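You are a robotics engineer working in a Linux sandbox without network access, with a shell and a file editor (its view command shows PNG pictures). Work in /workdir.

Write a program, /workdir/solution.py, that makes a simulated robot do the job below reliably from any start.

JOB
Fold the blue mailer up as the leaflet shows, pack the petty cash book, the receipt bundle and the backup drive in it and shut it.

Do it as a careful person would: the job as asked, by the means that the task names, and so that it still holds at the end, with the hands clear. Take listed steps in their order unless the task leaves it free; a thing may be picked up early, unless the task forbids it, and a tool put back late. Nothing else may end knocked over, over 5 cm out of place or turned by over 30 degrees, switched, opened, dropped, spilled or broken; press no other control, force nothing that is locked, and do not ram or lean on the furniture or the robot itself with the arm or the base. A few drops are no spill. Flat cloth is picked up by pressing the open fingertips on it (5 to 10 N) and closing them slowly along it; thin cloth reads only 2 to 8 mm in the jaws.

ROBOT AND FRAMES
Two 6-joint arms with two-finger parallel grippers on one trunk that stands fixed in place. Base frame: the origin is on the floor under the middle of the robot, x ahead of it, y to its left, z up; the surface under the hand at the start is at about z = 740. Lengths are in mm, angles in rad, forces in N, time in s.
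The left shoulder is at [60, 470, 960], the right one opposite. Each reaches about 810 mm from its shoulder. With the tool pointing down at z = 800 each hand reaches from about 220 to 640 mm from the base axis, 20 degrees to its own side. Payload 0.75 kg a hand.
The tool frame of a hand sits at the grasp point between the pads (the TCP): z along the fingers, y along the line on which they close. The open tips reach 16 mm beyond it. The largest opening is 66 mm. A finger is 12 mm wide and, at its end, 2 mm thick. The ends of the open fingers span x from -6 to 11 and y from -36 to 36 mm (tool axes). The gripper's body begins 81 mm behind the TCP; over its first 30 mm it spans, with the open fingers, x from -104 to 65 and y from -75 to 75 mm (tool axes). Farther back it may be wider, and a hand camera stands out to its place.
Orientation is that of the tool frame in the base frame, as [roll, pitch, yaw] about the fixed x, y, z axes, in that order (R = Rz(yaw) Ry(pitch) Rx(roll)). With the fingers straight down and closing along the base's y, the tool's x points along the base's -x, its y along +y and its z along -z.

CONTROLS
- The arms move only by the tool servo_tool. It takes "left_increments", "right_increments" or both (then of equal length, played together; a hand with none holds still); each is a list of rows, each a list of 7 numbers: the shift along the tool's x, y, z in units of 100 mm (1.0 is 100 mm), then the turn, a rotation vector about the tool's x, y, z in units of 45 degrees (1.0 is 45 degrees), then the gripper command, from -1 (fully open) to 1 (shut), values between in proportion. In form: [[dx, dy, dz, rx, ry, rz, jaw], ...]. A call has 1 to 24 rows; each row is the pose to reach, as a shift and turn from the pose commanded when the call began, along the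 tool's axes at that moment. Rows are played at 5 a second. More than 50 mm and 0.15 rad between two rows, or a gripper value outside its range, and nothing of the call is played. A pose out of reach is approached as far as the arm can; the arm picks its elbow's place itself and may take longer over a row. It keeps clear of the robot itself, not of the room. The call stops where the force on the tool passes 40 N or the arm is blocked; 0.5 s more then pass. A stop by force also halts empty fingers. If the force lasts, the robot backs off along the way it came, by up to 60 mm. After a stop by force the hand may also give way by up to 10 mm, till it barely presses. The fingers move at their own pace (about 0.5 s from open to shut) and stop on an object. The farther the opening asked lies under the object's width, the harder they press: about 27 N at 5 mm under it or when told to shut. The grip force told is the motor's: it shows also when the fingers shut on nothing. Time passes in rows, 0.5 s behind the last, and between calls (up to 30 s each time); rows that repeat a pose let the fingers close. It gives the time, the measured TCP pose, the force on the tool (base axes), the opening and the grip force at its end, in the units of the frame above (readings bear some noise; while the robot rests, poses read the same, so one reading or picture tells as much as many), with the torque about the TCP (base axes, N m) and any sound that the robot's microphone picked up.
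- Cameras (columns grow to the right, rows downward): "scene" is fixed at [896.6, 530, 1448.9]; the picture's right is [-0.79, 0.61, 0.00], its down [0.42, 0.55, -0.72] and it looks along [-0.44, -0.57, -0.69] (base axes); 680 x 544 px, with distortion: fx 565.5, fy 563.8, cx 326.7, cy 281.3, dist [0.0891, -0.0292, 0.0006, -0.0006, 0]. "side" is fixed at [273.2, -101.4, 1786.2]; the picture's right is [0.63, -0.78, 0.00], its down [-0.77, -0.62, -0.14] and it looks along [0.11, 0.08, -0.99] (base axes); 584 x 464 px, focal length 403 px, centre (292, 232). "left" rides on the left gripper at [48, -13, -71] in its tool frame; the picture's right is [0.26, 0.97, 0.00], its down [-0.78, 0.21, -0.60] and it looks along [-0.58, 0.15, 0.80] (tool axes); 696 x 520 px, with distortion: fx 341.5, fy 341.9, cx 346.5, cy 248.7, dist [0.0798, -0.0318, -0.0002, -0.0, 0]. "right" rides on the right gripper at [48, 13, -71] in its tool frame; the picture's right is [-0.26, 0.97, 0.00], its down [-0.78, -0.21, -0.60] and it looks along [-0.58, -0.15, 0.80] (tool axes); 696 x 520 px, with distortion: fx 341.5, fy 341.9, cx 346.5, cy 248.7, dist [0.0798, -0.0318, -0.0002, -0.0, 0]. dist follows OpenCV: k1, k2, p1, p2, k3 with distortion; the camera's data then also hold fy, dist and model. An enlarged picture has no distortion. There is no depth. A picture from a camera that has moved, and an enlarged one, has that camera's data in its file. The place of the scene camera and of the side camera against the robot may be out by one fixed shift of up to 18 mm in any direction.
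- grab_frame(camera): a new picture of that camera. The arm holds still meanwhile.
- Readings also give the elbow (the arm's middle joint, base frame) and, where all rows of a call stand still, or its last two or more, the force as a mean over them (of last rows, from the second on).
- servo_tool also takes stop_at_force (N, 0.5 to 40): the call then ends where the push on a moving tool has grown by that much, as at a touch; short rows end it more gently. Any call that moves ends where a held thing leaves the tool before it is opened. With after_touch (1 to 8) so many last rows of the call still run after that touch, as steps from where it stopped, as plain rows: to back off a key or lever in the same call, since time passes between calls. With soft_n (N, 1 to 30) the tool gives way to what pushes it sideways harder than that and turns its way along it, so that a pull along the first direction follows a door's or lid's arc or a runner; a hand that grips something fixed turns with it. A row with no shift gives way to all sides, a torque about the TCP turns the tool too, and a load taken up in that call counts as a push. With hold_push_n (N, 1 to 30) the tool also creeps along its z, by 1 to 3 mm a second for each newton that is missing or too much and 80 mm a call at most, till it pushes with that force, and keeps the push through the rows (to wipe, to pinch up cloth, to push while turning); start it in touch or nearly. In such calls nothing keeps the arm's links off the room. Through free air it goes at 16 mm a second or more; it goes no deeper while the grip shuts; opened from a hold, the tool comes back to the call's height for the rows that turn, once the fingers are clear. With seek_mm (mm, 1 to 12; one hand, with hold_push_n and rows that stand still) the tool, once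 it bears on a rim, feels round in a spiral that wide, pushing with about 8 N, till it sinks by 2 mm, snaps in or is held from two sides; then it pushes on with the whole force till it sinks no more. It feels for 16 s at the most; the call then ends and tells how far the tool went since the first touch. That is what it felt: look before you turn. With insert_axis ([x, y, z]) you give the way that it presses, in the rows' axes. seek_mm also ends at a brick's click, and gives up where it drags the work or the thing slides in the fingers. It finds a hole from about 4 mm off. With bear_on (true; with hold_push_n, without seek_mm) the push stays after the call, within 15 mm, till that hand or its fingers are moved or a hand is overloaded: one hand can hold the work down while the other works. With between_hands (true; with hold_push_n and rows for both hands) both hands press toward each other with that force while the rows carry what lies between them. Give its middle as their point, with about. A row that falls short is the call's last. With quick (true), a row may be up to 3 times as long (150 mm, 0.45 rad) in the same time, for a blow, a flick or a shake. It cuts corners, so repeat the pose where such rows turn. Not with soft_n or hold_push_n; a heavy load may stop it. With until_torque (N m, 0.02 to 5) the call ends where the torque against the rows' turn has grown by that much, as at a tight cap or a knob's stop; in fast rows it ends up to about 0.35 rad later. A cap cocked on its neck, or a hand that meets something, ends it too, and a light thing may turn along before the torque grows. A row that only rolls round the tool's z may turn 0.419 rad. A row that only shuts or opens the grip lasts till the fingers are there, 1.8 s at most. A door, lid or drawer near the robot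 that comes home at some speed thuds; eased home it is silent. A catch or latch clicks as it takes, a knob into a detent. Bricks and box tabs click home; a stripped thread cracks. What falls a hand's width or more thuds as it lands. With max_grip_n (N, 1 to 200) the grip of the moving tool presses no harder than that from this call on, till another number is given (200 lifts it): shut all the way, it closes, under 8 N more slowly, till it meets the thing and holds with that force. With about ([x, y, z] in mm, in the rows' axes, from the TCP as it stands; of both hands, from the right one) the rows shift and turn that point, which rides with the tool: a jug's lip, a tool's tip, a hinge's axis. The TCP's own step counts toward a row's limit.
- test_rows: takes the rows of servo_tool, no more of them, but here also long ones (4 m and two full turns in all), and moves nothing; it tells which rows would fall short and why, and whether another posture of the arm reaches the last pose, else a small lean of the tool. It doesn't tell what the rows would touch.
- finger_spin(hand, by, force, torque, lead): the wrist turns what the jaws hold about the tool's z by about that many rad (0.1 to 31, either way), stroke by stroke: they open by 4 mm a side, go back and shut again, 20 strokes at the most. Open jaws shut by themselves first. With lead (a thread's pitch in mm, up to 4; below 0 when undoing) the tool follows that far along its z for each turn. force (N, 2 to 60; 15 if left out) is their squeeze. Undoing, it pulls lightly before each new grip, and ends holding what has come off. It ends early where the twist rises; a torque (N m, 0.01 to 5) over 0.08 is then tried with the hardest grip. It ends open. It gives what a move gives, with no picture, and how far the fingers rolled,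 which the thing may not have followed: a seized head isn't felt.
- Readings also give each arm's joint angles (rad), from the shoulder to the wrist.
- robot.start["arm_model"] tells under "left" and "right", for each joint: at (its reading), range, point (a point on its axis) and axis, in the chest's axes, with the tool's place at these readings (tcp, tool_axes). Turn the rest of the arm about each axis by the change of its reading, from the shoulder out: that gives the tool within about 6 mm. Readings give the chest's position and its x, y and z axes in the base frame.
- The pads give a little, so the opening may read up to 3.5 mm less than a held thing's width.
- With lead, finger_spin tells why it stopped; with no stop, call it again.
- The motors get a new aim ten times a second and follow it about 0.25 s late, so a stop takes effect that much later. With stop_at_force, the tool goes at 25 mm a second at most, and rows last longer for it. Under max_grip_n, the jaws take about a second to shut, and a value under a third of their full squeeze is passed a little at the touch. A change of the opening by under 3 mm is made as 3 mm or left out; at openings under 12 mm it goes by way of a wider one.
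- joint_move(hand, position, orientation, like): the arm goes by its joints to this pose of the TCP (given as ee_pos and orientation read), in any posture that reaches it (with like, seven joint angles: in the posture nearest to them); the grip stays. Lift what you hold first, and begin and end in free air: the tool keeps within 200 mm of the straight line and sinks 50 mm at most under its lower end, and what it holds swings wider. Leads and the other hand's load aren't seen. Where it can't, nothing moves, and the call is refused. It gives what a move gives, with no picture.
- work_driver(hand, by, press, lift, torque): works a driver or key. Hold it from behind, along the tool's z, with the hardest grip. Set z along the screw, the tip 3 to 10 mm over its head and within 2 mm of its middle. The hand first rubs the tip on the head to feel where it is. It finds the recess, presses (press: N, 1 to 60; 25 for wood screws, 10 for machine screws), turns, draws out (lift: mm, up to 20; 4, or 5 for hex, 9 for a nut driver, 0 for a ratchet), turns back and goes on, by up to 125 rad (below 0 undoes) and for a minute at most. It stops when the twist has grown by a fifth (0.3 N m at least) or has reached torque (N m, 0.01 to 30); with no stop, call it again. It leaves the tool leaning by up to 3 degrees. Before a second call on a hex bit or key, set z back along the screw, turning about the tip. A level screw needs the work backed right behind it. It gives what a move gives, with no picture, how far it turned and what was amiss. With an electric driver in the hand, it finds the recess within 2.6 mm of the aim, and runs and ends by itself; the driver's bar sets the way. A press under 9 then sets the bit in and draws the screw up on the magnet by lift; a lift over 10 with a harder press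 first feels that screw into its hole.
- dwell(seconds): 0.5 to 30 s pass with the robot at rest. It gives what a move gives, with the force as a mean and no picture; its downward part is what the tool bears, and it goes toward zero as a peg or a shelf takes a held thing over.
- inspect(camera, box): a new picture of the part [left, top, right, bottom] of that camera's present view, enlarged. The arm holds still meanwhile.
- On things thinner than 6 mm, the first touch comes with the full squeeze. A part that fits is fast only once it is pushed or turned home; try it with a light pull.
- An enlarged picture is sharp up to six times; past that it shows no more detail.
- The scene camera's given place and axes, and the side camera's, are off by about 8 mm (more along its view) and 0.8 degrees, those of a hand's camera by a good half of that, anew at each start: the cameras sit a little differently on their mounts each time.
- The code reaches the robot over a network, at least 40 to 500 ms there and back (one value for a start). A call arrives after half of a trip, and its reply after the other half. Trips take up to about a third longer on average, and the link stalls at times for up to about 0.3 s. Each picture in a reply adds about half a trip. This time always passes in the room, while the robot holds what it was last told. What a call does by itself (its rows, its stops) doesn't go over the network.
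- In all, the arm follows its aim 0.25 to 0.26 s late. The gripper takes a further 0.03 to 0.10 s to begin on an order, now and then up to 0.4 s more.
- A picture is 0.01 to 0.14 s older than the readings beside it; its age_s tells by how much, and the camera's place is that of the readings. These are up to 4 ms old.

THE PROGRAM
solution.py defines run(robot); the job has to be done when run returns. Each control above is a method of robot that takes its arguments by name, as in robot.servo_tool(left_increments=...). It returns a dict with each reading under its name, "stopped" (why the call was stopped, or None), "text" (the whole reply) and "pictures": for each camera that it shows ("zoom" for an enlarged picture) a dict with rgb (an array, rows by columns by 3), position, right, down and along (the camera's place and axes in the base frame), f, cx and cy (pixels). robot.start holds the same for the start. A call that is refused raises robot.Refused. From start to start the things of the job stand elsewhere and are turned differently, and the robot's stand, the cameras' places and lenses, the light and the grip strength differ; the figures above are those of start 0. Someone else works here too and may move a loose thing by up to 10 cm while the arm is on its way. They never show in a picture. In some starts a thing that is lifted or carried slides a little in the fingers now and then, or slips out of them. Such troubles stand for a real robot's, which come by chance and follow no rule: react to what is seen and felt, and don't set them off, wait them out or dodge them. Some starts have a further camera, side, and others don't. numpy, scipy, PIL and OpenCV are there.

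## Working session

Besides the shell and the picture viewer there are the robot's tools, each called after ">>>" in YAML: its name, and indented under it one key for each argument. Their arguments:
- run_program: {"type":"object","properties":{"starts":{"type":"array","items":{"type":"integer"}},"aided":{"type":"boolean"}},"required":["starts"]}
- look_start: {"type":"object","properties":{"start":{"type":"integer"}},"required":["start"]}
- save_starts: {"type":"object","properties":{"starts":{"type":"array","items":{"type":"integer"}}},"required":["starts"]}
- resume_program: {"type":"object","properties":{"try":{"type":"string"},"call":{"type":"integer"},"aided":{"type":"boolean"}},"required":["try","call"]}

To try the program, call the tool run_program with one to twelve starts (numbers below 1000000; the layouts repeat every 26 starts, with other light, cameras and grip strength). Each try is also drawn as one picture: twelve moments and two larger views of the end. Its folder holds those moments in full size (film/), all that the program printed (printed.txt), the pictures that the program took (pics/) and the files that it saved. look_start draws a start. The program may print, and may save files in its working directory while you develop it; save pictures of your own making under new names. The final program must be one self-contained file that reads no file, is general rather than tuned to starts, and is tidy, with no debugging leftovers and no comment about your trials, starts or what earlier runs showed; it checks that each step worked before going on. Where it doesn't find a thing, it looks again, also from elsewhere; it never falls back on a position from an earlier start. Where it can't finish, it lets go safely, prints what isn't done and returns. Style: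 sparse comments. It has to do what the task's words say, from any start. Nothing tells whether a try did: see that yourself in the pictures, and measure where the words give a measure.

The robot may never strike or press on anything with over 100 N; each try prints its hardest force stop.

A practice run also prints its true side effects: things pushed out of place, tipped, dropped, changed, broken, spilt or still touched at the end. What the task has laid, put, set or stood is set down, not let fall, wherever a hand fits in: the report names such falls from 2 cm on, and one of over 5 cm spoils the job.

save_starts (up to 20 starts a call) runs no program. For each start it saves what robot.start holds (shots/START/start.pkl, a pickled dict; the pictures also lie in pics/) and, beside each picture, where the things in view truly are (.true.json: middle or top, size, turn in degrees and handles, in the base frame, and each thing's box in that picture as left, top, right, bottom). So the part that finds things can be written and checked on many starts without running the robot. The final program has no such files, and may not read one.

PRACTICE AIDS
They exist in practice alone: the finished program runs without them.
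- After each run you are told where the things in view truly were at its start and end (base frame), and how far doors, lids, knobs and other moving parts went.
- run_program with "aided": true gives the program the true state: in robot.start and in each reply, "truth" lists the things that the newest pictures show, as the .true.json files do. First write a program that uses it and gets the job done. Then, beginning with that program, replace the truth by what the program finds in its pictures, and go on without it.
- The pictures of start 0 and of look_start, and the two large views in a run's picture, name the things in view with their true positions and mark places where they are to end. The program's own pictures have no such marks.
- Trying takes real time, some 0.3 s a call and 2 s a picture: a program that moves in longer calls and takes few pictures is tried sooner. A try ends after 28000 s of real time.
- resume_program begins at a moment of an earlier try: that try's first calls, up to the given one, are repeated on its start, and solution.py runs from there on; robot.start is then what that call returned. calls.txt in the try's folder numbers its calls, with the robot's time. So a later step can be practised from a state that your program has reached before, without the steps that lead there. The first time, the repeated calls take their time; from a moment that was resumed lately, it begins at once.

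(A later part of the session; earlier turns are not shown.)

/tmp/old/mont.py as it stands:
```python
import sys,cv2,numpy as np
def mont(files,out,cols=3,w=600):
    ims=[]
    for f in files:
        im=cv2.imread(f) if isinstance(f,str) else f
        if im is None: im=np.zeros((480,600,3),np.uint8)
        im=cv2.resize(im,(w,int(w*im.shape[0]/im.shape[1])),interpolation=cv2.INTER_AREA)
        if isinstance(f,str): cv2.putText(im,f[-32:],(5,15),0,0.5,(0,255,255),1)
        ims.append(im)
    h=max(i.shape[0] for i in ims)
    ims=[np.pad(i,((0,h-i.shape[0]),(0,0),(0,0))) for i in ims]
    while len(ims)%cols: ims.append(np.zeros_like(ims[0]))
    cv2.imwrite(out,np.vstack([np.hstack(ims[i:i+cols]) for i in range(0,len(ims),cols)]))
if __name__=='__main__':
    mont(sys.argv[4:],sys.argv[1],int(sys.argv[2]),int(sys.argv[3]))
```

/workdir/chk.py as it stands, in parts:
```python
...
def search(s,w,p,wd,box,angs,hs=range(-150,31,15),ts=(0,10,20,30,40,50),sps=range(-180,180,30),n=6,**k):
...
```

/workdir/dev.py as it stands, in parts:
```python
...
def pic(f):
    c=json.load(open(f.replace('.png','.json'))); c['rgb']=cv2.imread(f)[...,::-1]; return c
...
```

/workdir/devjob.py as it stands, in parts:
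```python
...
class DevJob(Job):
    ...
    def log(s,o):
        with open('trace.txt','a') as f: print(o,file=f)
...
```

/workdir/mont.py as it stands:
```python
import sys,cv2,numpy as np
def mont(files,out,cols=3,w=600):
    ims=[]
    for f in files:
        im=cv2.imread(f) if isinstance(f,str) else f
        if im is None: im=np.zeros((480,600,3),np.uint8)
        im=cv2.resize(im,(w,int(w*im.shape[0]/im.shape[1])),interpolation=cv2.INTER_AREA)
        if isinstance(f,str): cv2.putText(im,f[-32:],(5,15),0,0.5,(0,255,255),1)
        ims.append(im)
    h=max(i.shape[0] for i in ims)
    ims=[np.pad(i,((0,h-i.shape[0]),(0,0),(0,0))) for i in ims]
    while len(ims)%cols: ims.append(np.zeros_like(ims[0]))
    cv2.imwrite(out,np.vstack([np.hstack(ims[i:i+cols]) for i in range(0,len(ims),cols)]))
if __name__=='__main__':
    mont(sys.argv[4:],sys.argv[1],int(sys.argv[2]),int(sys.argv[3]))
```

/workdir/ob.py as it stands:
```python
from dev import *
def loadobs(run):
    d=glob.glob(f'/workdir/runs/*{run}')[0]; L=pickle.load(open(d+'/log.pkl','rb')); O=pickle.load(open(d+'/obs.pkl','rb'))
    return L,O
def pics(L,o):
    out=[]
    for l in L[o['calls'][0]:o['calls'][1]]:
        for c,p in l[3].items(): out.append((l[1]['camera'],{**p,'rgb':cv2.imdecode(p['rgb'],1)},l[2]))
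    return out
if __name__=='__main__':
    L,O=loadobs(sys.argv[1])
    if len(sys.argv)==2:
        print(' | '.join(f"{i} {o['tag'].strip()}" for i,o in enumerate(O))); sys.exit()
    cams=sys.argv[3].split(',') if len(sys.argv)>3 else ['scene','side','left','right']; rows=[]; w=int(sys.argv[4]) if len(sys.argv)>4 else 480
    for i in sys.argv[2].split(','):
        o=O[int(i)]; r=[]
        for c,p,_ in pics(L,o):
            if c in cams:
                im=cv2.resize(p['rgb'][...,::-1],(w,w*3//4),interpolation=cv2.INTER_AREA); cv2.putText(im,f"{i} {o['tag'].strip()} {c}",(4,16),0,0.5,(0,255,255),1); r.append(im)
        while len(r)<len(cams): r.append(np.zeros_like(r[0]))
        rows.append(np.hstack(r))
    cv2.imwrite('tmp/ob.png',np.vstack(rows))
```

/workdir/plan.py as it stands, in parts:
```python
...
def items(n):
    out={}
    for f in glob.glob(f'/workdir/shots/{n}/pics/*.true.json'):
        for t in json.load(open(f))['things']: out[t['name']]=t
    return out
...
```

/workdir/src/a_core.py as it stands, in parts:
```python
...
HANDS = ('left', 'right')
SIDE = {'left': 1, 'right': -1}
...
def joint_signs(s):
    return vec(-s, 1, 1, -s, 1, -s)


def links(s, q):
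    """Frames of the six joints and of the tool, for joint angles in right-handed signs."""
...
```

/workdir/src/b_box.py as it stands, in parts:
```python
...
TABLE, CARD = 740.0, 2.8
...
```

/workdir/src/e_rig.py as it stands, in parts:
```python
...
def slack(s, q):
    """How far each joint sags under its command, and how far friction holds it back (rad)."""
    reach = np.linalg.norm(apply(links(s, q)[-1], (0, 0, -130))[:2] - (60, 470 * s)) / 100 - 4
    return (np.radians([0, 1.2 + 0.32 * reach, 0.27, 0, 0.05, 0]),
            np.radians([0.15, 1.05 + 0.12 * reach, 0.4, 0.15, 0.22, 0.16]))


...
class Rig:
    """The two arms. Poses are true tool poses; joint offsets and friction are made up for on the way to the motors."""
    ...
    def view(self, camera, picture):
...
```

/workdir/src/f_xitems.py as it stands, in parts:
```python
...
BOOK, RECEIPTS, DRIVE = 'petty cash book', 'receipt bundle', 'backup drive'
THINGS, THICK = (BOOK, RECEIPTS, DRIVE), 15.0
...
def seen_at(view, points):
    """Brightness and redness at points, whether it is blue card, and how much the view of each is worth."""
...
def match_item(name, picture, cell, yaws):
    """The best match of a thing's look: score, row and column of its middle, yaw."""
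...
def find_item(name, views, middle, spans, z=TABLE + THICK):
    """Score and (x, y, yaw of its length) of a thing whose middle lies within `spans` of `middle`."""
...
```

View /workdir/tmp/ob.png

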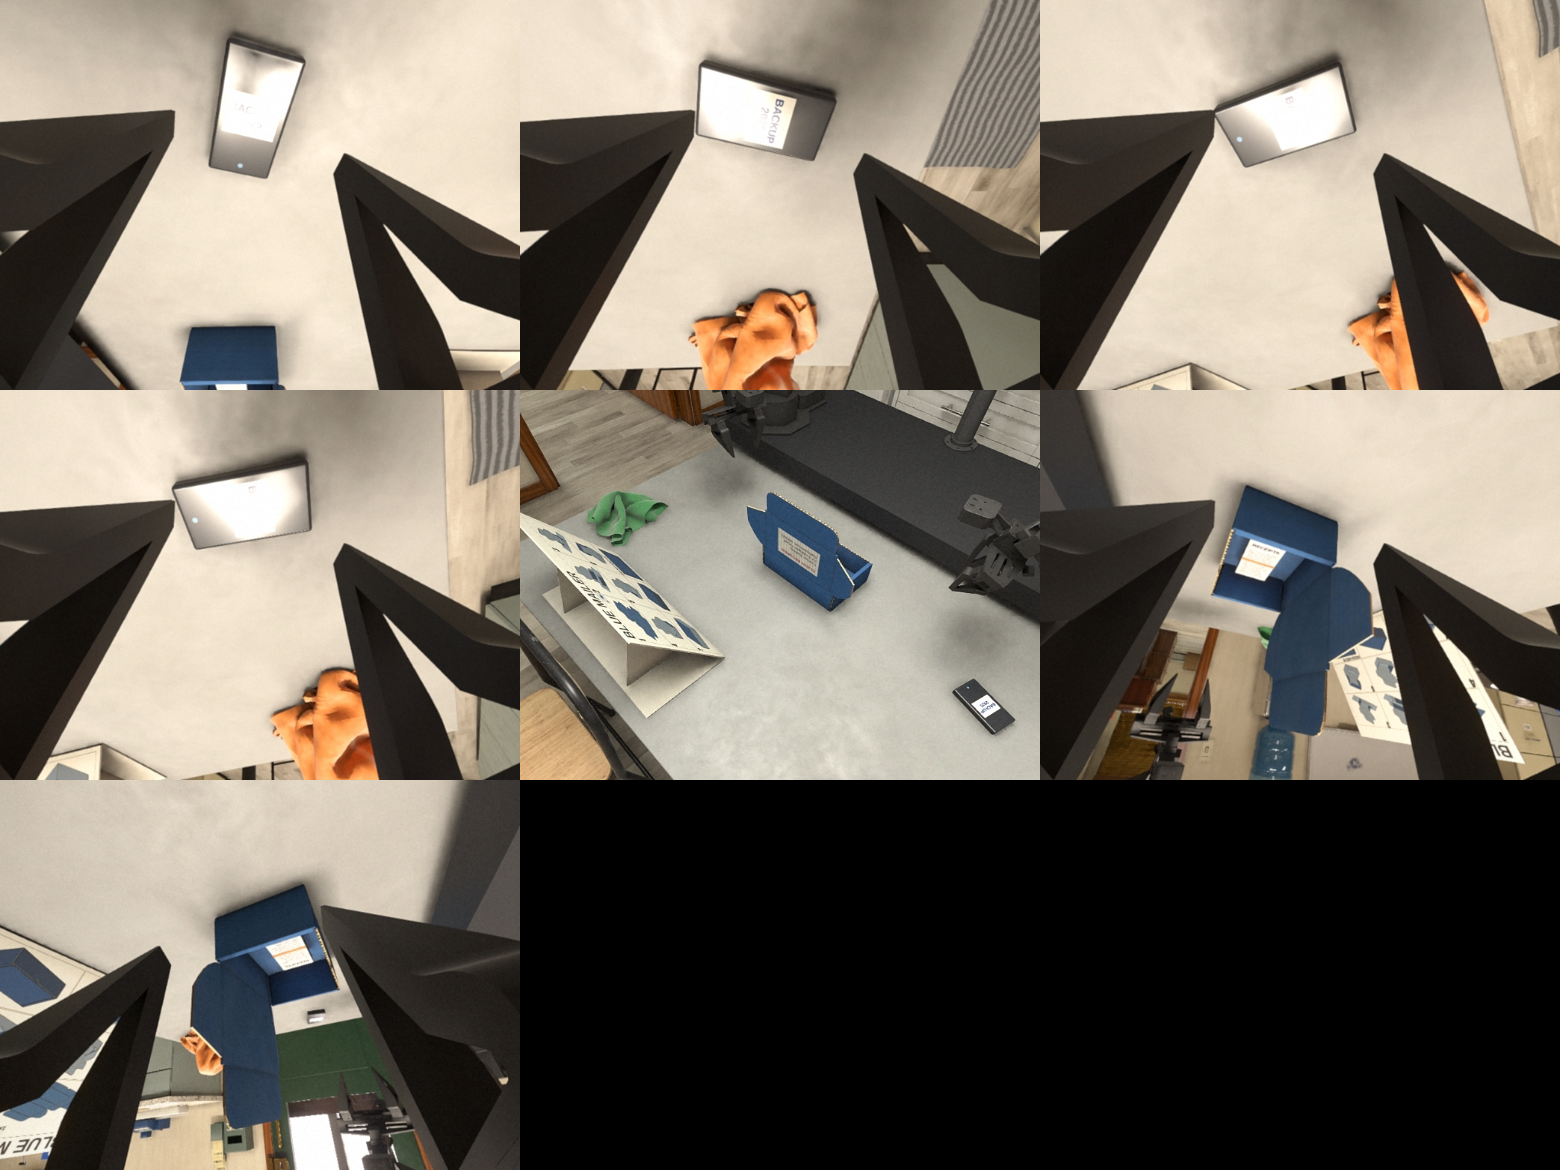

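```bash
cd /workdir; head -14 runs/053_start40/trace.txt | cut -c1-220; grep -h " items " runs/053_*/trace.txt | cut -c1-170 | awk '{print}' | grep -E "pics([5-9]|1[0-9])|\[.[a-z]" | head -40
```

```text
== 0 making room
51 cal [280.8 -11.9  17.5] gauge [ 2.7 -3.8 -0.4] cams ['scene'] of ['scene', 'right', 'left', 'side']
MARK cal call 43
61 items #1 pics12 p[ 570 -251  164]e[-2 -4  0] z748 t0 r[ 439 -351   82]e[-2  0  0] z748 t0 bNone ['backup drive']
VISERR backup drive
81 items #2 pics3 p[ 571 -249  163]e[-1 -2 -1] z748 t0 r[ 290 -478   68]e[-4  0  0] z748 t0 b[435 459  73]e[-2  3 -2] z748 t0 
99 items #3 pics3 p[ 434 -476  144]e[-5 -2  0] z748 t0 r[ 290 -478   68]e[-4  0  0] z748 t0 b[436 459  74]e[-1  3  0] z748 t0 
MARK 0 call 82
== 1 raising the front and back walls
99 obs [278 -8 17.9]  #4
> lifting the back wall 7.5
> sliding the blank into place 0
117 obs [320 17 2.3]  #5
> lifting a wing 5
70 items #1 pics16 p[ 626 -265   90]e[-4 -3 -1] z748 t0 r[ 441 -346    8]e[-1 -2  0] z748 t0 b[637 201  73]e[-3 -5  0] z748 t0 
122 items #3 pics16 p[ 437 -473   90]e[-5 -3  2] z748 t0 r[ 301 -468  170]e[-2 -1  0] z748 t0 b[433 422  83]e[-5 -4 -1] z748 t0 
58 items #1 pics8 p[ 623 -248   13]e[-3 -1  0] z748 t0 r[ 494 -292   70]e[1 1 0] z748 t0 b[626 226  84]e[-3  3  0] z748 t0 
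64 items #1 pics16 p[ 635 -231   12]e[-2 -3  0] z748 t0 r[ 413 -322  138]e[-1  0  0] z748 t0 b[669 238  26]e[ 5  0 -2] z748 t0 
61 items #1 pics12 p[ 570 -251  164]e[-2 -4  0] z748 t0 r[ 439 -351   82]e[-2  0  0] z748 t0 bNone ['backup drive']
56 items #1 pics8 p[ 688 -178  264]e[-3 -2  0] z748 t0 r[ 512 -298  114]e[-2 -1  0] z748 t0 b[721 279  53]e[2 2 0] z748 t0 
58 items #1 pics8 p[ 620 -181  174]e[-3 -3  0] z748 t0 r[ 481 -250  170]e[-2  1  0] z748 t0 b[648 285  22]e[-3 -3  0] z748 t0 
```

```bash
cd /workdir; grep -h " cal \[" runs/05[013]_*/trace.txt | sed 's/.*cams//' | sort | uniq -c; python3 - <<'EOF'
from ob import *
L,O=loadobs('053_start40')
ims=[]
for l in L[O[1]['calls'][0]:O[1]['calls'][1]]:
    if l[3]:
        p=list(l[3].values())[0]; im=cv2.resize(cv2.imdecode(p['rgb'],1)[...,::-1],(520,390)); 
        if l[1]['camera']!='right': ims.append(im)
ims=[ims[0],ims[1],ims[3],ims[5],ims[7],ims[6]]
cv2.imwrite('tmp/ob.png',np.vstack([np.hstack(ims[i:i+3]) for i in range(0,len(ims),3)]))
EOF
ls it*.py; tail -30 it5.py
```

```text
     28  ['scene', 'side'] of ['scene', 'right', 'left', 'side']
      6  ['scene'] of ['scene', 'right', 'left', 'side']
      2  ['side'] of ['scene', 'right', 'left', 'side']
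it0.py
it1.py
it2.py
it3.py
it4.py
it5.py
from dev import *
for st in (11,13,26,16):
    H=pickle.load(open(f'runs/052_start{st}/hover.pkl','rb')); o={}
    for n,sp,d,p,t in H:
        v=View.__new__(View); v.__dict__.update(d)
        sc,pl=find_item(n,[v],p[:2],(30,30))
        o.setdefault(n,[]).append(f"{sc:.2f}{np.round([*(pl[:2]-t['centre'][:2]),wrap(pl[2]-t['yaw']-90,180)]).astype(int)}")
    for n in o: print(st,n[:6],*o[n])
    print(open(f'runs/052_start{st}/trace.txt').readline())
```

View /workdir/tmp/ob.png

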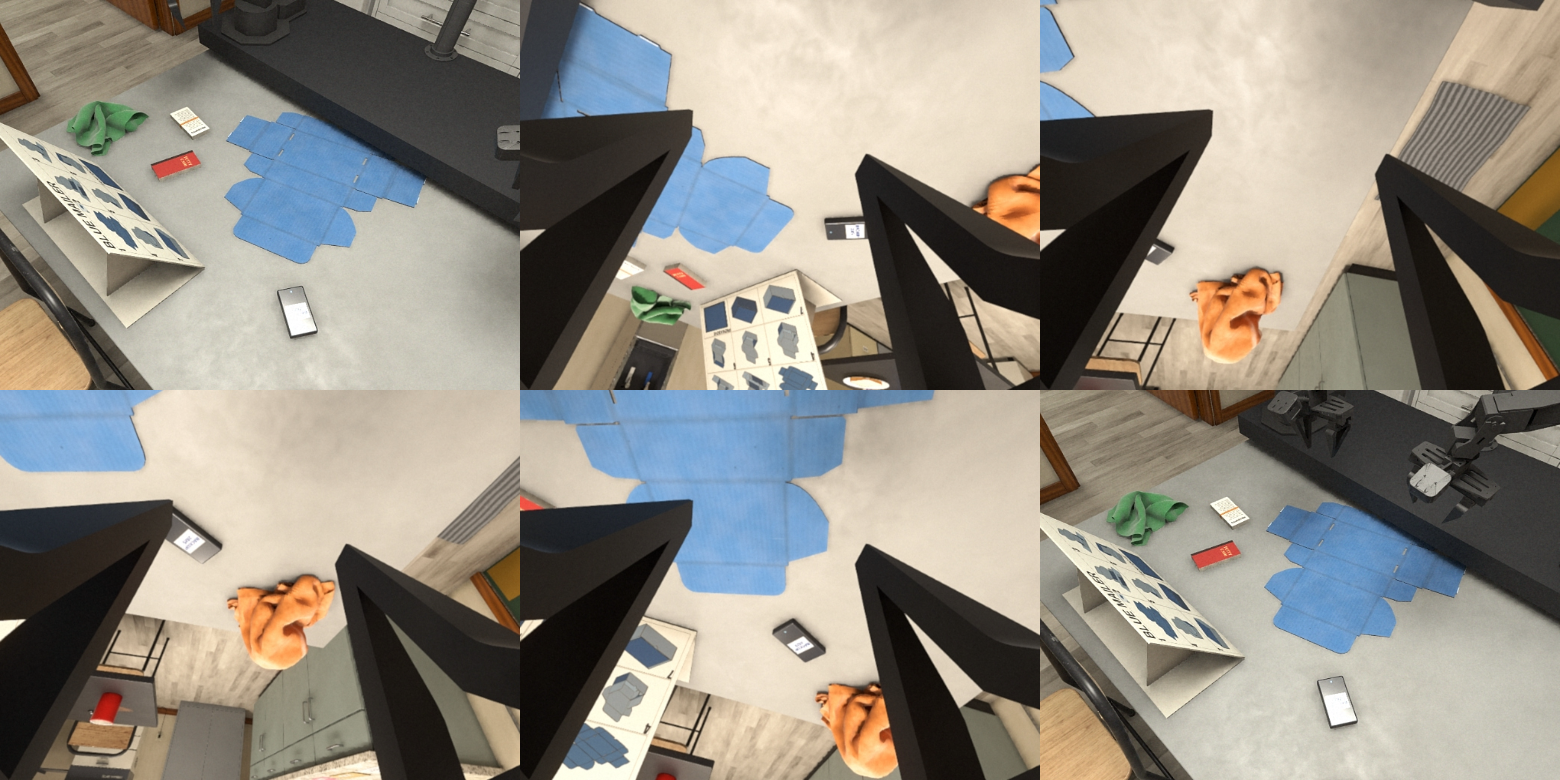

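```bash
cd /workdir; sed -n 1,30p tk.py; cat it3.py it4.py | head -60; ls runs/05[013]*/log.pkl | wc -l; cat src/g_cal.py src/c_view.py
```

```text
import os; os.environ['OPENBLAS_NUM_THREADS']='1'
from ob import *
import time
cv2.setNumThreads(1)
def getviews(L,o):
    rig=Rig.__new__(Rig); rig.error=o['error']; rig.fixed={c:type('V',(),{'pose':p}) for c,p in o['fixed'].items()}
    rig.now=[l[2] for l in L[:o['calls'][0]] if 'left_ee_pos' in l[2]][-1]
    return {c:rig.view(c,p) for c,p,_ in pics(L,o)}
def st(place,ang): return np.r_[place,[ang[k] for k in CREASES]]
TN={'front wall':'front','back wall':'back','lid':'lid','tuck flap':'tuck',**{f'{a} {b}':c+a[0].upper() for a in('left','right') for b,c in(('back ear','earB'),('front ear','earF'),('lid wing','wing'),('outer wall','outer'),('wall top','top'),('inner wall','inner'))}}
def truth(o): return st(o['place']+o['gauge'],{**o['believed'][1],**{TN[k]:t['now'] for k,t in o['truth'].items() if k in TN}})
def draw(V,states,w=480,cols=((0,255,255),(255,0,255))):
    out=[]
    for c,v in V.items():
        im=bgr(v); im[v.hidden>0]=im[v.hidden>0]//2+np.array([0,0,40],np.uint8)
        for s,col in zip(states,cols):
            O=Outline(v,s[None],all_frames(s[None]),np.arange(len(EDGE)),0.8,2)
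            for p,wt,g in zip(O.pixels[0],O.weight[0],O.strength[0].max(-1)):
                if wt>0.05: cv2.circle(im,tuple((p*8).astype(int)),14,col if g>0.6 or col!=cols[0] else (0,0,255),-1,cv2.LINE_AA,3)
        out.append(cv2.resize(im,(w,w*3//4),interpolation=cv2.INTER_AREA))
    return out
if __name__=='__main__':
    L,O=loadobs(sys.argv[1]); rows=[]
    for i in sys.argv[2].split(','):
        o=O[int(i)]; V=getviews(L,o); rows.append(np.hstack(draw(V,[truth(o)],470)))
    cv2.imwrite('tmp/ob.png',np.vstack(rows))
from tk import *
rows=[]
for a in sys.argv[1:]:
    run,i,k=a.split(':'); L,O=loadobs(run); o=O[int(i)]; V=getviews(L,o); r=[]; name=[n for n in (BOOK,RECEIPTS,DRIVE) if n[0]==k][0]; t=o['truth'][name]
    c=np.array(t['centre'][:2])+o['gauge'][:2]; z=t['centre'][2]+7.5; yaw=t['yaw']+90
    g=np.stack(np.meshgrid(np.arange(-80,80,0.7),np.arange(-60,60,0.7)),-1); P=np.concatenate([g@turn(Z,yaw)[:2,:2].T+c,np.full((*g.shape[:2],1),z)],-1)
    for v in V.values():
        px=v.project(P); im=(sample(v.rgb,px)*v.shows(px)[...,None])[...,::-1].astype(np.uint8).copy(); im[sample(v.hidden,px)>0.1]//=2
        for a0,a1,b0,b1,*_ in LOOKS[name]: cv2.rectangle(im,(int((a0+80)/.7),int((b0+60)/.7)),(int((a1+80)/.7),int((b1+60)/.7)),(0,255,0),1)
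        r.append(im)
    rows.append(np.hstack(r))
if len(rows)%2: rows.append(rows[0]*0)
cv2.imwrite('tmp/a.png',np.hstack([np.vstack(rows[:len(rows)//2]),np.vstack(rows[len(rows)//2:])]))
from dev import *
rows=[]
for st in (11,13):
    H=pickle.load(open(f'runs/052_start{st}/hover.pkl','rb')); r=[];r2=[]
    for n,sp,d,p,t in H[:3]+[H[5],H[8]]:
        v=View.__new__(View); v.__dict__.update(d)
        im=cv2.resize(np.ascontiguousarray(v.rgb[...,::-1]).astype(np.uint8),(376,280)); r.append(im)
        pts,pic=from_above([v],p[:2],np.array([98,98]),1.0,TABLE+THICK)
        g=np.clip(128+100*pic[...,0],0,255).astype(np.uint8); r2.append(cv2.resize(np.dstack([g,g,np.clip(g+80*pic[...,1],0,255).astype(np.uint8)]),(376,280)))
    rows+= [np.hstack(r),np.hstack(r2)]
cv2.imwrite('tmp/ob.png',np.vstack(rows))
20


# ---------------------------------------------------------------- getting to know the arms

def hand_pose(s, point, heading, tilt, spin):
    """Tool pose with the fingertips' middle at `point`; given for the left hand, mirrored for the right (s = -1)."""
    R = attitude(s * heading, tilt, s * spin)
    return frame(R, vec(1, s, 1) * point - R @ TIP)


def rest_pose(s):
    return hand_pose(s, (340, 390, 980), -90, 10, -60)


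# fingertip place (y from the blank's middle), heading, tilt, spin
SURVEY = [((330, 230, 960), -90, 10, -50), ((300, 130, 930), -90, 0, -10), ((290, 40, 860), -70, 25, 10),
          ((330, -30, 850), -90, 35, 55), ((400, 40, 900), -90, 30, -60), ((470, 60, 900), -80, 20, -150),
          ((480, 190, 880), -130, 15, -170), ((400, 260, 840), -90, 15, -110), ((300, 270, 830), -90, 35, -70),
          ((310, 200, 850), 0, 15, -20)]
SURVEY_PAIRS = [(0, 0), (1, 9), (2, 8), (3, 7), (4, 7), (5, 6), (6, 5), (7, 4), (8, 3), (9, 2), (0, 1)]


def survey(rig, place):
    """Looks at the flat blank from many postures; gives its place if the sightings agree."""
    sightings, across, misfit = [], np.clip(place[1], -50, 50), None
    for n, pair in enumerate(SURVEY_PAIRS):
        rig.swing({h: [hand_pose(SIDE[h], SURVEY[i][0] + Y * SIDE[h] * across, *SURVEY[i][1:])]
                   for h, i in zip(HANDS, pair)})
        for h in HANDS:
            view = rig.look(h)
            seen = sight_blank(view, on_table(*place), 8 if sum(s == SIDE[h] for s, *_ in sightings) < 3 else 2)
            if seen:
                sightings.append((SIDE[h], view.motors, *seen))
        if sightings:
            place, rig.error, misfit = adjust(sightings, place)
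    rig.swing({h: [rest_pose(SIDE[h])] for h in HANDS})
    if min(sum(s == side for s, *_ in sightings) for side in (1, -1)) >= 7 and np.percentile(misfit, 90) < 8:
        return place


def calibrate(rig):
    """Learns the errors of the arms and of all cameras from the flat blank; gives the blank's place."""
    views = [rig.view(c, p) for c, p in rig.robot.start['pictures'].items()]
    for h in HANDS:
        rig.jump(h, rest_pose(SIDE[h]))
    for _ in range(3):
        place = search_blank(views + [rig.look(c) for c in rig.fixed])
        place = None if place is None else survey(rig, place)
        if place is not None:
            break
        rig.error = {h: np.zeros(12) for h in HANDS}
        rig.swing({h: [hand_pose(SIDE[h], *SURVEY[0])] for h in HANDS})
        views = [rig.look(h) for h in HANDS]
        rig.swing({h: [rest_pose(SIDE[h])] for h in HANDS})
    else:
        raise Failed('the flat blank was not seen clearly')
    views = {c: rig.look(c) for c in rig.fixed}
    rig.fixed = {c: view for c, view in views.items() if sight_blank(view, on_table(*place), 3)}
    return place


# ---------------------------------------------------------------- pictures

class View:
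    """A picture with its lens; `pose` is the camera's frame (right, down, along) in the base frame."""

    def __init__(self, picture):
        self.rgb = np.asarray(picture['rgb']).astype(np.float32)
        axes = np.array([picture['right'], picture['down'], picture['along']], float).T
        self.pose = frame(Rotation.from_matrix(axes).as_matrix(), picture['position'])
        self.focal = vec(picture['f'], picture.get('fy') or picture['f'])
        self.centre = vec(picture['cx'], picture['cy']) - 0.5
        self.dist = np.zeros(5) if picture.get('dist') is None else np.array(picture['dist'], float)
        self.size = vec(*self.rgb.shape[1::-1])
        self.blue = self.rgb[..., 2] - self.rgb[..., 0]
        self.hidden = np.zeros(self.rgb.shape[:2], np.float32)

    @cached_property
    def signs(self):
        """Tint toward blue (without the camera's colour cast), brightness and what the arms hide."""
        red, green, blue = cv2.split(cv2.GaussianBlur(self.rgb, (0, 0), 0.7))
        tint = (blue - red) / (blue + red + 14)
        card = tint[(tint > 0.14) & (blue > 80)]
        cast = float(np.clip(np.median(card) - 0.31, -0.11, 0.03)) if card.size > 2000 else -0.04
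        return cv2.merge([tint - cast, np.log(green + blue + 25), self.hidden])

    def project(self, P, pose=None):
        q = apply(inv(self.pose if pose is None else pose), P)
        depth = np.maximum(q[..., 2], 1e-3)
        x, y = np.clip(q[..., 0] / depth, -4, 4), np.clip(q[..., 1] / depth, -4, 4)
        k1, k2, p1, p2, k3 = self.dist
        r2 = np.minimum(x * x + y * y, 2.0)
        d = 1 + r2 * (k1 + r2 * (k2 + r2 * k3))
        return np.stack([x * d + 2 * p1 * x * y + p2 * (r2 + 2 * x * x),
                         y * d + p1 * (r2 + 2 * y * y) + 2 * p2 * x * y], -1) * self.focal + self.centre

    def rays(self, pixels):
        K = np.array([[self.focal[0], 0, self.centre[0]], [0, self.focal[1], self.centre[1]], [0, 0, 1]])
        xy = cv2.undistortPoints(np.asarray(pixels, float).reshape(-1, 1, 2), K, self.dist)[:, 0]
        return np.c_[xy, np.ones(len(xy))] @ self.pose[:3, :3].T

    def on_plane(self, pixels, z):
        d = self.rays(pixels)
        return self.pose[:3, 3] + d * ((z - self.pose[2, 3]) / d[:, 2:])

    def shows(self, pixels, margin=2):
        return np.all((pixels > margin) & (pixels < self.size - 1 - margin), -1)


def sample(image, pixels):
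    m = np.asarray(pixels, np.float32)
    m = m[:, None] if m.ndim == 2 else m
    out = cv2.remap(image, m[..., 0], m[..., 1], cv2.INTER_LINEAR, borderMode=cv2.BORDER_REPLICATE)
    return out[:, 0] if np.ndim(pixels) == 2 else out


def screen_normals(view, P, along, out):
    """Pixels of edge points, and the unit normals of the edges in the picture on the side of `out`."""
    px = view.project(P)
    t = view.project(P + along) - px
    n = np.c_[t[:, 1], -t[:, 0]] / (np.linalg.norm(t, axis=1, keepdims=True) + 1e-9)
    return px, n * np.sign(np.sum(n * (view.project(P + out) - px), 1, keepdims=True) + 1e-12)


def peaks(score, steps):
    """Place of each row's largest value, between the samples."""
    i = np.clip(score.argmax(1), 1, score.shape[1] - 2)
    rows = np.arange(len(score))
    a, b, c = score[rows, i - 1], score[rows, i], score[rows, i + 1]
    return steps[i] + np.clip(0.5 * (a - c) / np.minimum(a - 2 * b + c, -1e-6), -1, 1) * (steps[1] - steps[0]), i


def rim_edges(view, pose, reach):
    """Finds the flat blank's rim near where `pose` puts it: rim indices, pixels found, their normals."""
    P = apply(pose, RIM + Z * CARD / 2)
    out = RIM_NORMALS @ pose[:3, :3].T
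    px, n = screen_normals(view, P, np.cross(Z, out), out)
    steps = np.arange(-reach, reach + 0.1, 0.5)
    line = px[:, None] + n[:, None] * steps[None, :, None]
    drop = sample(view.blue, line - n[:, None]) - sample(view.blue, line + n[:, None])
    offset, i = peaks(drop * (1 - 0.4 * np.abs(steps) / reach), steps)
    found = px + n * offset[:, None]
    near, far = sample(view.rgb, found - 3 * n), sample(view.rgb, found + 5 * n)
    good = (view.shows(found, 6) & (drop[np.arange(len(i)), i] > 14) & (np.abs(offset) < reach - 0.6)
            & (near[:, 2] > 1.35 * near[:, 0] + 10) & (near[:, 2] > 70) & (far[:, 0] > 0.5 * near[:, 2])
            & (far[:, 2] < 1.25 * far[:, 0]) & (sample(view.hidden, found) < 0.1))
    return np.flatnonzero(good), found[good], n[good]
```

```bash
cd /workdir; cat > it6.py <<'EOF'
from tk import *
from multiprocessing import Pool
def viewlist(L,o):
    rig=Rig.__new__(Rig); rig.error=o['error']; rig.fixed={c:type('V',(),{'pose':p}) for c,p in o['fixed'].items()}; out=[]
    for i in range(*o['calls']):
        l=L[i]
        for c,p in l[3].items():
            rig.now=[x[2] for x in L[:i] if 'left_ee_pos' in x[2]][-1]
            out.append((l[1]['camera'],rig.view(l[1]['camera'],{**p,'rgb':cv2.imdecode(p['rgb'],1)})))
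    return out
def job(d):
    L,O=loadobs(d[5:]); out=[]
    for i,o in enumerate(O[:3]):
        if o['kind']!='items': continue
        V=viewlist(L,o); T={}
        for l in L[:o['calls'][1]]:
            for t in l[2].get('truth') or []: T[t['name']]=t
        sets={'all':[v for c,v in V],'hands':[v for c,v in V if c in HANDS],'scene':[v for c,v in V if c=='scene'][-1:],'side':[v for c,v in V if c=='side'][-1:]}
        for name in THINGS:
            s=f'{d[5:8]}_{d[14:]} #{i} n{len(V)} {name[0]}'
            for k,vs in sets.items():
                if not vs: continue
                sc,pl=find_item(name,vs,(500,0),(300,620)); e=np.abs(pl[:2]-o['gauge'][:2]-T[name]['centre'][:2]).max()
                s+=f' {k} {sc:.2f}'+('   ' if e<9 else f'e{e:.0f}' if e<25 else ' XX')
            out.append(s)
    return out
if __name__=='__main__':
    with Pool(2) as p:
        for r in p.imap(job,sorted(os.path.dirname(f) for f in glob.glob('runs/05[013]*/log.pkl'))): print('\n'.join(r),flush=True)
EOF
time python3 it6.py > tmp/it6.txt; python3 - <<'EOF'
import re,collections
rows=[l for l in open('/workdir/tmp/it6.txt')]
fp=collections.defaultdict(list)
for l in rows:
    n=l.split()[3]
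    for k,sc,f in re.findall(r'(all|hands|scene|side) (-?\d\.\d\d)(   |e\d+| XX)',l+'   '):
        if f.strip(): fp[(n,k,f.strip()[0])].append(float(sc))
for k,v in sorted(fp.items()): print(k,len(v),sorted(v)[-4:])
for l in rows:
    if float(re.search(r'all (-?\d\.\d\d)',l).group(1))<0.6: print(l.rstrip())
EOF
```

```text
('b', 'all', 'X') 1 [0.38]
('b', 'all', 'e') 6 [0.67, 0.7, 0.7, 0.76]
('b', 'hands', 'X') 8 [0.44, 0.45, 0.45, 0.47]
('b', 'hands', 'e') 8 [0.65, 0.71, 0.71, 0.75]
('b', 'scene', 'X') 13 [0.5, 0.5, 0.5, 0.55]
('b', 'scene', 'e') 7 [0.66, 0.66, 0.66, 0.66]
('b', 'side', 'X') 4 [0.42, 0.42, 0.42, 0.5]
('b', 'side', 'e') 3 [0.71, 0.71, 0.71]
('p', 'hands', 'X') 21 [0.35, 0.35, 0.41, 0.52]
('p', 'hands', 'e') 1 [0.37]
('p', 'scene', 'X') 12 [0.52, 0.53, 0.53, 0.53]
('r', 'scene', 'X') 16 [0.39, 0.46, 0.46, 0.46]
('r', 'side', 'X') 9 [0.35, 0.36, 0.43, 0.43]
050_16 #1 n3 r all 0.58    hands 0.57    side 0.43 XX
050_26 #1 n12 b all 0.57    hands 0.68    scene 0.60    side 0.42 XX
050_34 #1 n4 r all 0.59    hands 0.51    scene 0.76    side 0.04 XX
050_41 #1 n8 r all 0.58    hands 0.45    scene 0.46 XX side 0.72
051_41 #1 n8 r all 0.59    hands 0.45    scene 0.46 XX side 0.72
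053_29 #1 n16 r all 0.59    hands 0.52    scene 0.60    side 0.67
053_29 #2 n4 r all 0.59    hands 0.59    scene 0.10 XX side 0.43 XX
053_37 #1 n8 r all 0.58    hands 0.48    scene 0.52    side 0.70
053_40 #1 n12 r all 0.59    hands 0.55    scene 0.72
053_40 #1 n12 b all 0.38 XX hands 0.58    scene 0.38 XX
053_41 #1 n8 r all 0.59    hands 0.45    scene 0.46 XX side 0.72
053_44 #1 n8 r all 0.58    hands 0.45    scene 0.53    side 0.75
053_44 #1 n8 b all 0.59    hands 0.45 XX scene 0.66e12 side 0.57
053_60 #1 n4 r all 0.57    hands 0.54    scene 0.52    side 0.73
053_60 #1 n4 b all 0.59    hands 0.71    scene 0.39 XX side 0.42
real	1m8.679s
user	2m10.117s
sys	0m1.503s
```

```bash
cd /workdir; cat > it7.py <<'EOF'
from it6 import *
import dev
K=[0]
def from_above(views, middle, spans, cell, z):
    def grid(spans, cell):
        axes = [m + np.arange(-int(a / cell), int(a / cell) + 1) * cell for m, a in zip(middle, spans)]
        return np.stack(np.meshgrid(*axes, [z], indexing='ij'), -1)[:, :, 0]
    points, around = grid(spans, cell), grid(np.maximum(spans, 200), 6)
    total, weights = np.zeros((*points.shape[:2], 2)), np.full(points.shape[:2], 1e-6)
    for view in views:
        signs, card, weight = seen_at(view, around)
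        table = signs[(weight > 0) & ~card]
        if len(table) > 100:
            signs, card, weight = seen_at(view, points)
            signs=(signs - np.median(table, 0))*~card[...,None]
            weight=weight*np.exp(-K[0]*np.clip(signs[...,0],-1,0.5))
            total += signs * weight[..., None]
            weights += weight
    return points, np.clip(total / weights[..., None], (-1.2, -0.6), (0.7, 1.2)).astype(np.float32)
dev.from_above=from_above
def job(d):
    L,O=loadobs(d[5:]); out=[]
    for i,o in enumerate(O[:2]):
        if o['kind']!='items': continue
        V=viewlist(L,o); T={}
        for l in L[:o['calls'][1]]:
            for t in l[2].get('truth') or []: T[t['name']]=t
        vs=[v for c,v in V if c in HANDS]+list({c:v for c,v in V if c not in HANDS}.values())
        vs2=[v for c,v in V if c in HANDS]+list({c:v for c,v in V if c=='scene'}.values())
        name=DRIVE; s=f'{d[5:8]}_{d[14:]} #{i} n{len(V)} {name[0]}'
        for W in (vs,vs2):
            for k in (0,1.5,3):
                K[0]=k; sc,pl=find_item(name,W,(500,0),(300,620)); e=np.abs(pl[:2]-o['gauge'][:2]-T[name]['centre'][:2]).max()
                s+=f' {sc:.2f}'+(f'e{e:<2.0f}' if e<25 else ' XX')
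            # best false match
            c=np.array(T[name]['centre'][:2]); fs=[]
            for k in (0,1.5,3):
                K[0]=k; pts,pic=from_above(W,(500,0),np.add((300,620),68),3.0,TABLE+THICK); pic[np.linalg.norm(pts[...,:2]-c,axis=-1)<75]=0
                fs.append(match_item(name,pic,3.0,np.arange(0,180,10))[0])
            s+=' F'+'/'.join(f'{f:.2f}' for f in fs)+' |'
        out.append(s)
    return out
if __name__=='__main__':
    with Pool(2) as p:
        for r in p.imap(job,sorted(os.path.dirname(f) for f in glob.glob('runs/05[013]*/log.pkl'))): print('\n'.join(r),flush=True)
EOF
time python3 it7.py
```

```text
050_14 #1 n3 b 0.71e1  0.64e1  0.61e1  F0.42/0.45/0.46 | 0.71e1  0.64e1  0.61e1  F0.42/0.45/0.46 |
050_16 #1 n3 b 0.72e4  0.65e4  0.59e4  F0.51/0.51/0.51 | 0.65e6  0.60e6  0.53e6  F0.34/0.34/0.34 |
050_19 #1 n4 b 0.67e10 0.66e10 0.66e10 F0.42/0.42/0.42 | 0.46 XX 0.48 XX 0.47 XX F0.48/0.49/0.48 |
050_26 #1 n12 b 0.66e9  0.67e9  0.66e9  F0.38/0.40/0.42 | 0.68e9  0.68e9  0.67e9  F0.44/0.46/0.46 |
050_34 #1 n4 b 0.69e1  0.62e1  0.58e6  F0.38/0.42/0.45 | 0.67e3  0.61e3  0.55e2  F0.35/0.36/0.37 |
050_41 #1 n8 b 0.67e3  0.62e9  0.61e9  F0.38/0.38/0.36 | 0.64e9  0.65e9  0.65e9  F0.38/0.37/0.37 |
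051_19 #1 n4 b 0.67e10 0.66e10 0.66e10 F0.42/0.42/0.41 | 0.46 XX 0.48 XX 0.47 XX F0.48/0.49/0.48 |
051_41 #1 n8 b 0.68e2  0.62e9  0.61e9  F0.38/0.38/0.36 | 0.64e9  0.65e9  0.65e9  F0.38/0.37/0.38 |
053_19 #1 n4 b 0.67e10 0.66e10 0.66e10 F0.42/0.42/0.42 | 0.46 XX 0.48 XX 0.47 XX F0.48/0.49/0.48 |
053_29 #1 n16 b 0.65e9  0.64e9  0.61e13 F0.46/0.48/0.50 | 0.65e10 0.64e10 0.62e14 F0.45/0.48/0.50 |
053_30 #1 n3 b 0.73e5  0.73e5  0.68e5  F0.43/0.42/0.41 | 0.73e5  0.73e5  0.68e5  F0.43/0.42/0.41 |
053_37 #1 n8 b 0.66e5  0.64e8  0.61e9  F0.44/0.45/0.44 | 0.59e11 0.54e19 0.56e20 F0.42/0.41/0.40 |
053_38 #1 n16 b 0.56e3  0.54e3  0.47e3  F0.45/0.48/0.45 | 0.52e6  0.50e4  0.45e12 F0.42/0.45/0.44 |
053_40 #1 n12 b 0.41e7  0.50e7  0.53e7  F0.39/0.41/0.42 | 0.41e7  0.50e7  0.53e7  F0.39/0.41/0.42 |
053_41 #1 n8 b 0.68e2  0.62e9  0.62e9  F0.38/0.38/0.36 | 0.64e9  0.65e9  0.65e9  F0.38/0.37/0.37 |
053_42 #1 n4 b 0.69e6  0.62e6  0.58e12 F0.40/0.38/0.36 | 0.66e11 0.61e12 0.58e12 F0.41/0.41/0.41 |
053_44 #1 n8 b 0.57e4  0.51e5  0.49e15 F0.39/0.36/0.41 | 0.56e6  0.54e5  0.54e15 F0.41/0.45/0.48 |
053_52 #1 n4 b 0.65e6  0.64e6  0.64e6  F0.48/0.47/0.44 | 0.60e12 0.60e12 0.60e12 F0.42/0.42/0.42 |
053_60 #1 n4 b 0.59e5  0.63e6  0.63e6  F0.37/0.38/0.42 | 0.71e7  0.68e7  0.59e7  F0.42/0.45/0.46 |
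053_69 #1 n4 b 0.63e5  0.61e4  0.61e4  F0.44/0.44/0.45 | 0.63e3  0.62e3  0.61e3  F0.45/0.44/0.44 |
real	0m34.522s
user	1m4.765s
sys	0m1.800s
```

```bash
cd /workdir; python3 - <<'EOF'
from ob import *
for run in ('053_start19','050_start11'):
  try: L,O=loadobs(run)
  except Exception as e: print(run,e); continue
  for l in L:
    if l[2].get('stopped'):
        r=l[2]
        for h in HANDS:
            s=SIDE[h]; q=np.delete(r[h+'_joint angles'],2)*joint_signs(s); sag,fr=slack(s,q)
            print(run,h,r['stopped'][:60],'sag offset',links(s,q-sag)[-1][:3,3]-links(s,q)[-1][:3,3])
EOF
grep -A6 "^904   pinched" runs/050_start11/trace.txt | cut -c1-150
```

```text
053_start19 left stopped in row 1 (left hand): the held thing left the tool;  sag offset [ 2.06 -3.27 17.3 ]
053_start19 right stopped in row 1 (left hand): the held thing left the tool;  sag offset [ 3.97  1.64 11.38]
050_start11 [Errno 2] No such file or directory: '/workdir/runs/050_start11/log.pkl'
904   pinched [396 5 5.5] topL=58 innerL=122 |l p[-23 106  14] m[-1  1 -1] F[ 6 -8 -5] w8 ^row 4 (left hand): the held thing left the tool; the comman
908   rocked [398 3 4.5] topL=61 innerL=119 |l p[-19 106  14] m[3 1 6] F[-5 13  1] w9 #60
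917   pressed [398 3 4.5] outerL=49 topL=34 innerL=86 |l p[ -6 105  74] m[-2  2  1] F[ 6 -6 15] w0 #61
926 obs [398 4 4.6]  #62 e.earFL+6 e.lid+3
> rolling a side wall in 1
MARK priedL call 590
TROUBLE rolling a side wall in stopped in row 3 (left hand): the force on the tool passed its limit at 40 N (the readings are from after the stop); th
```

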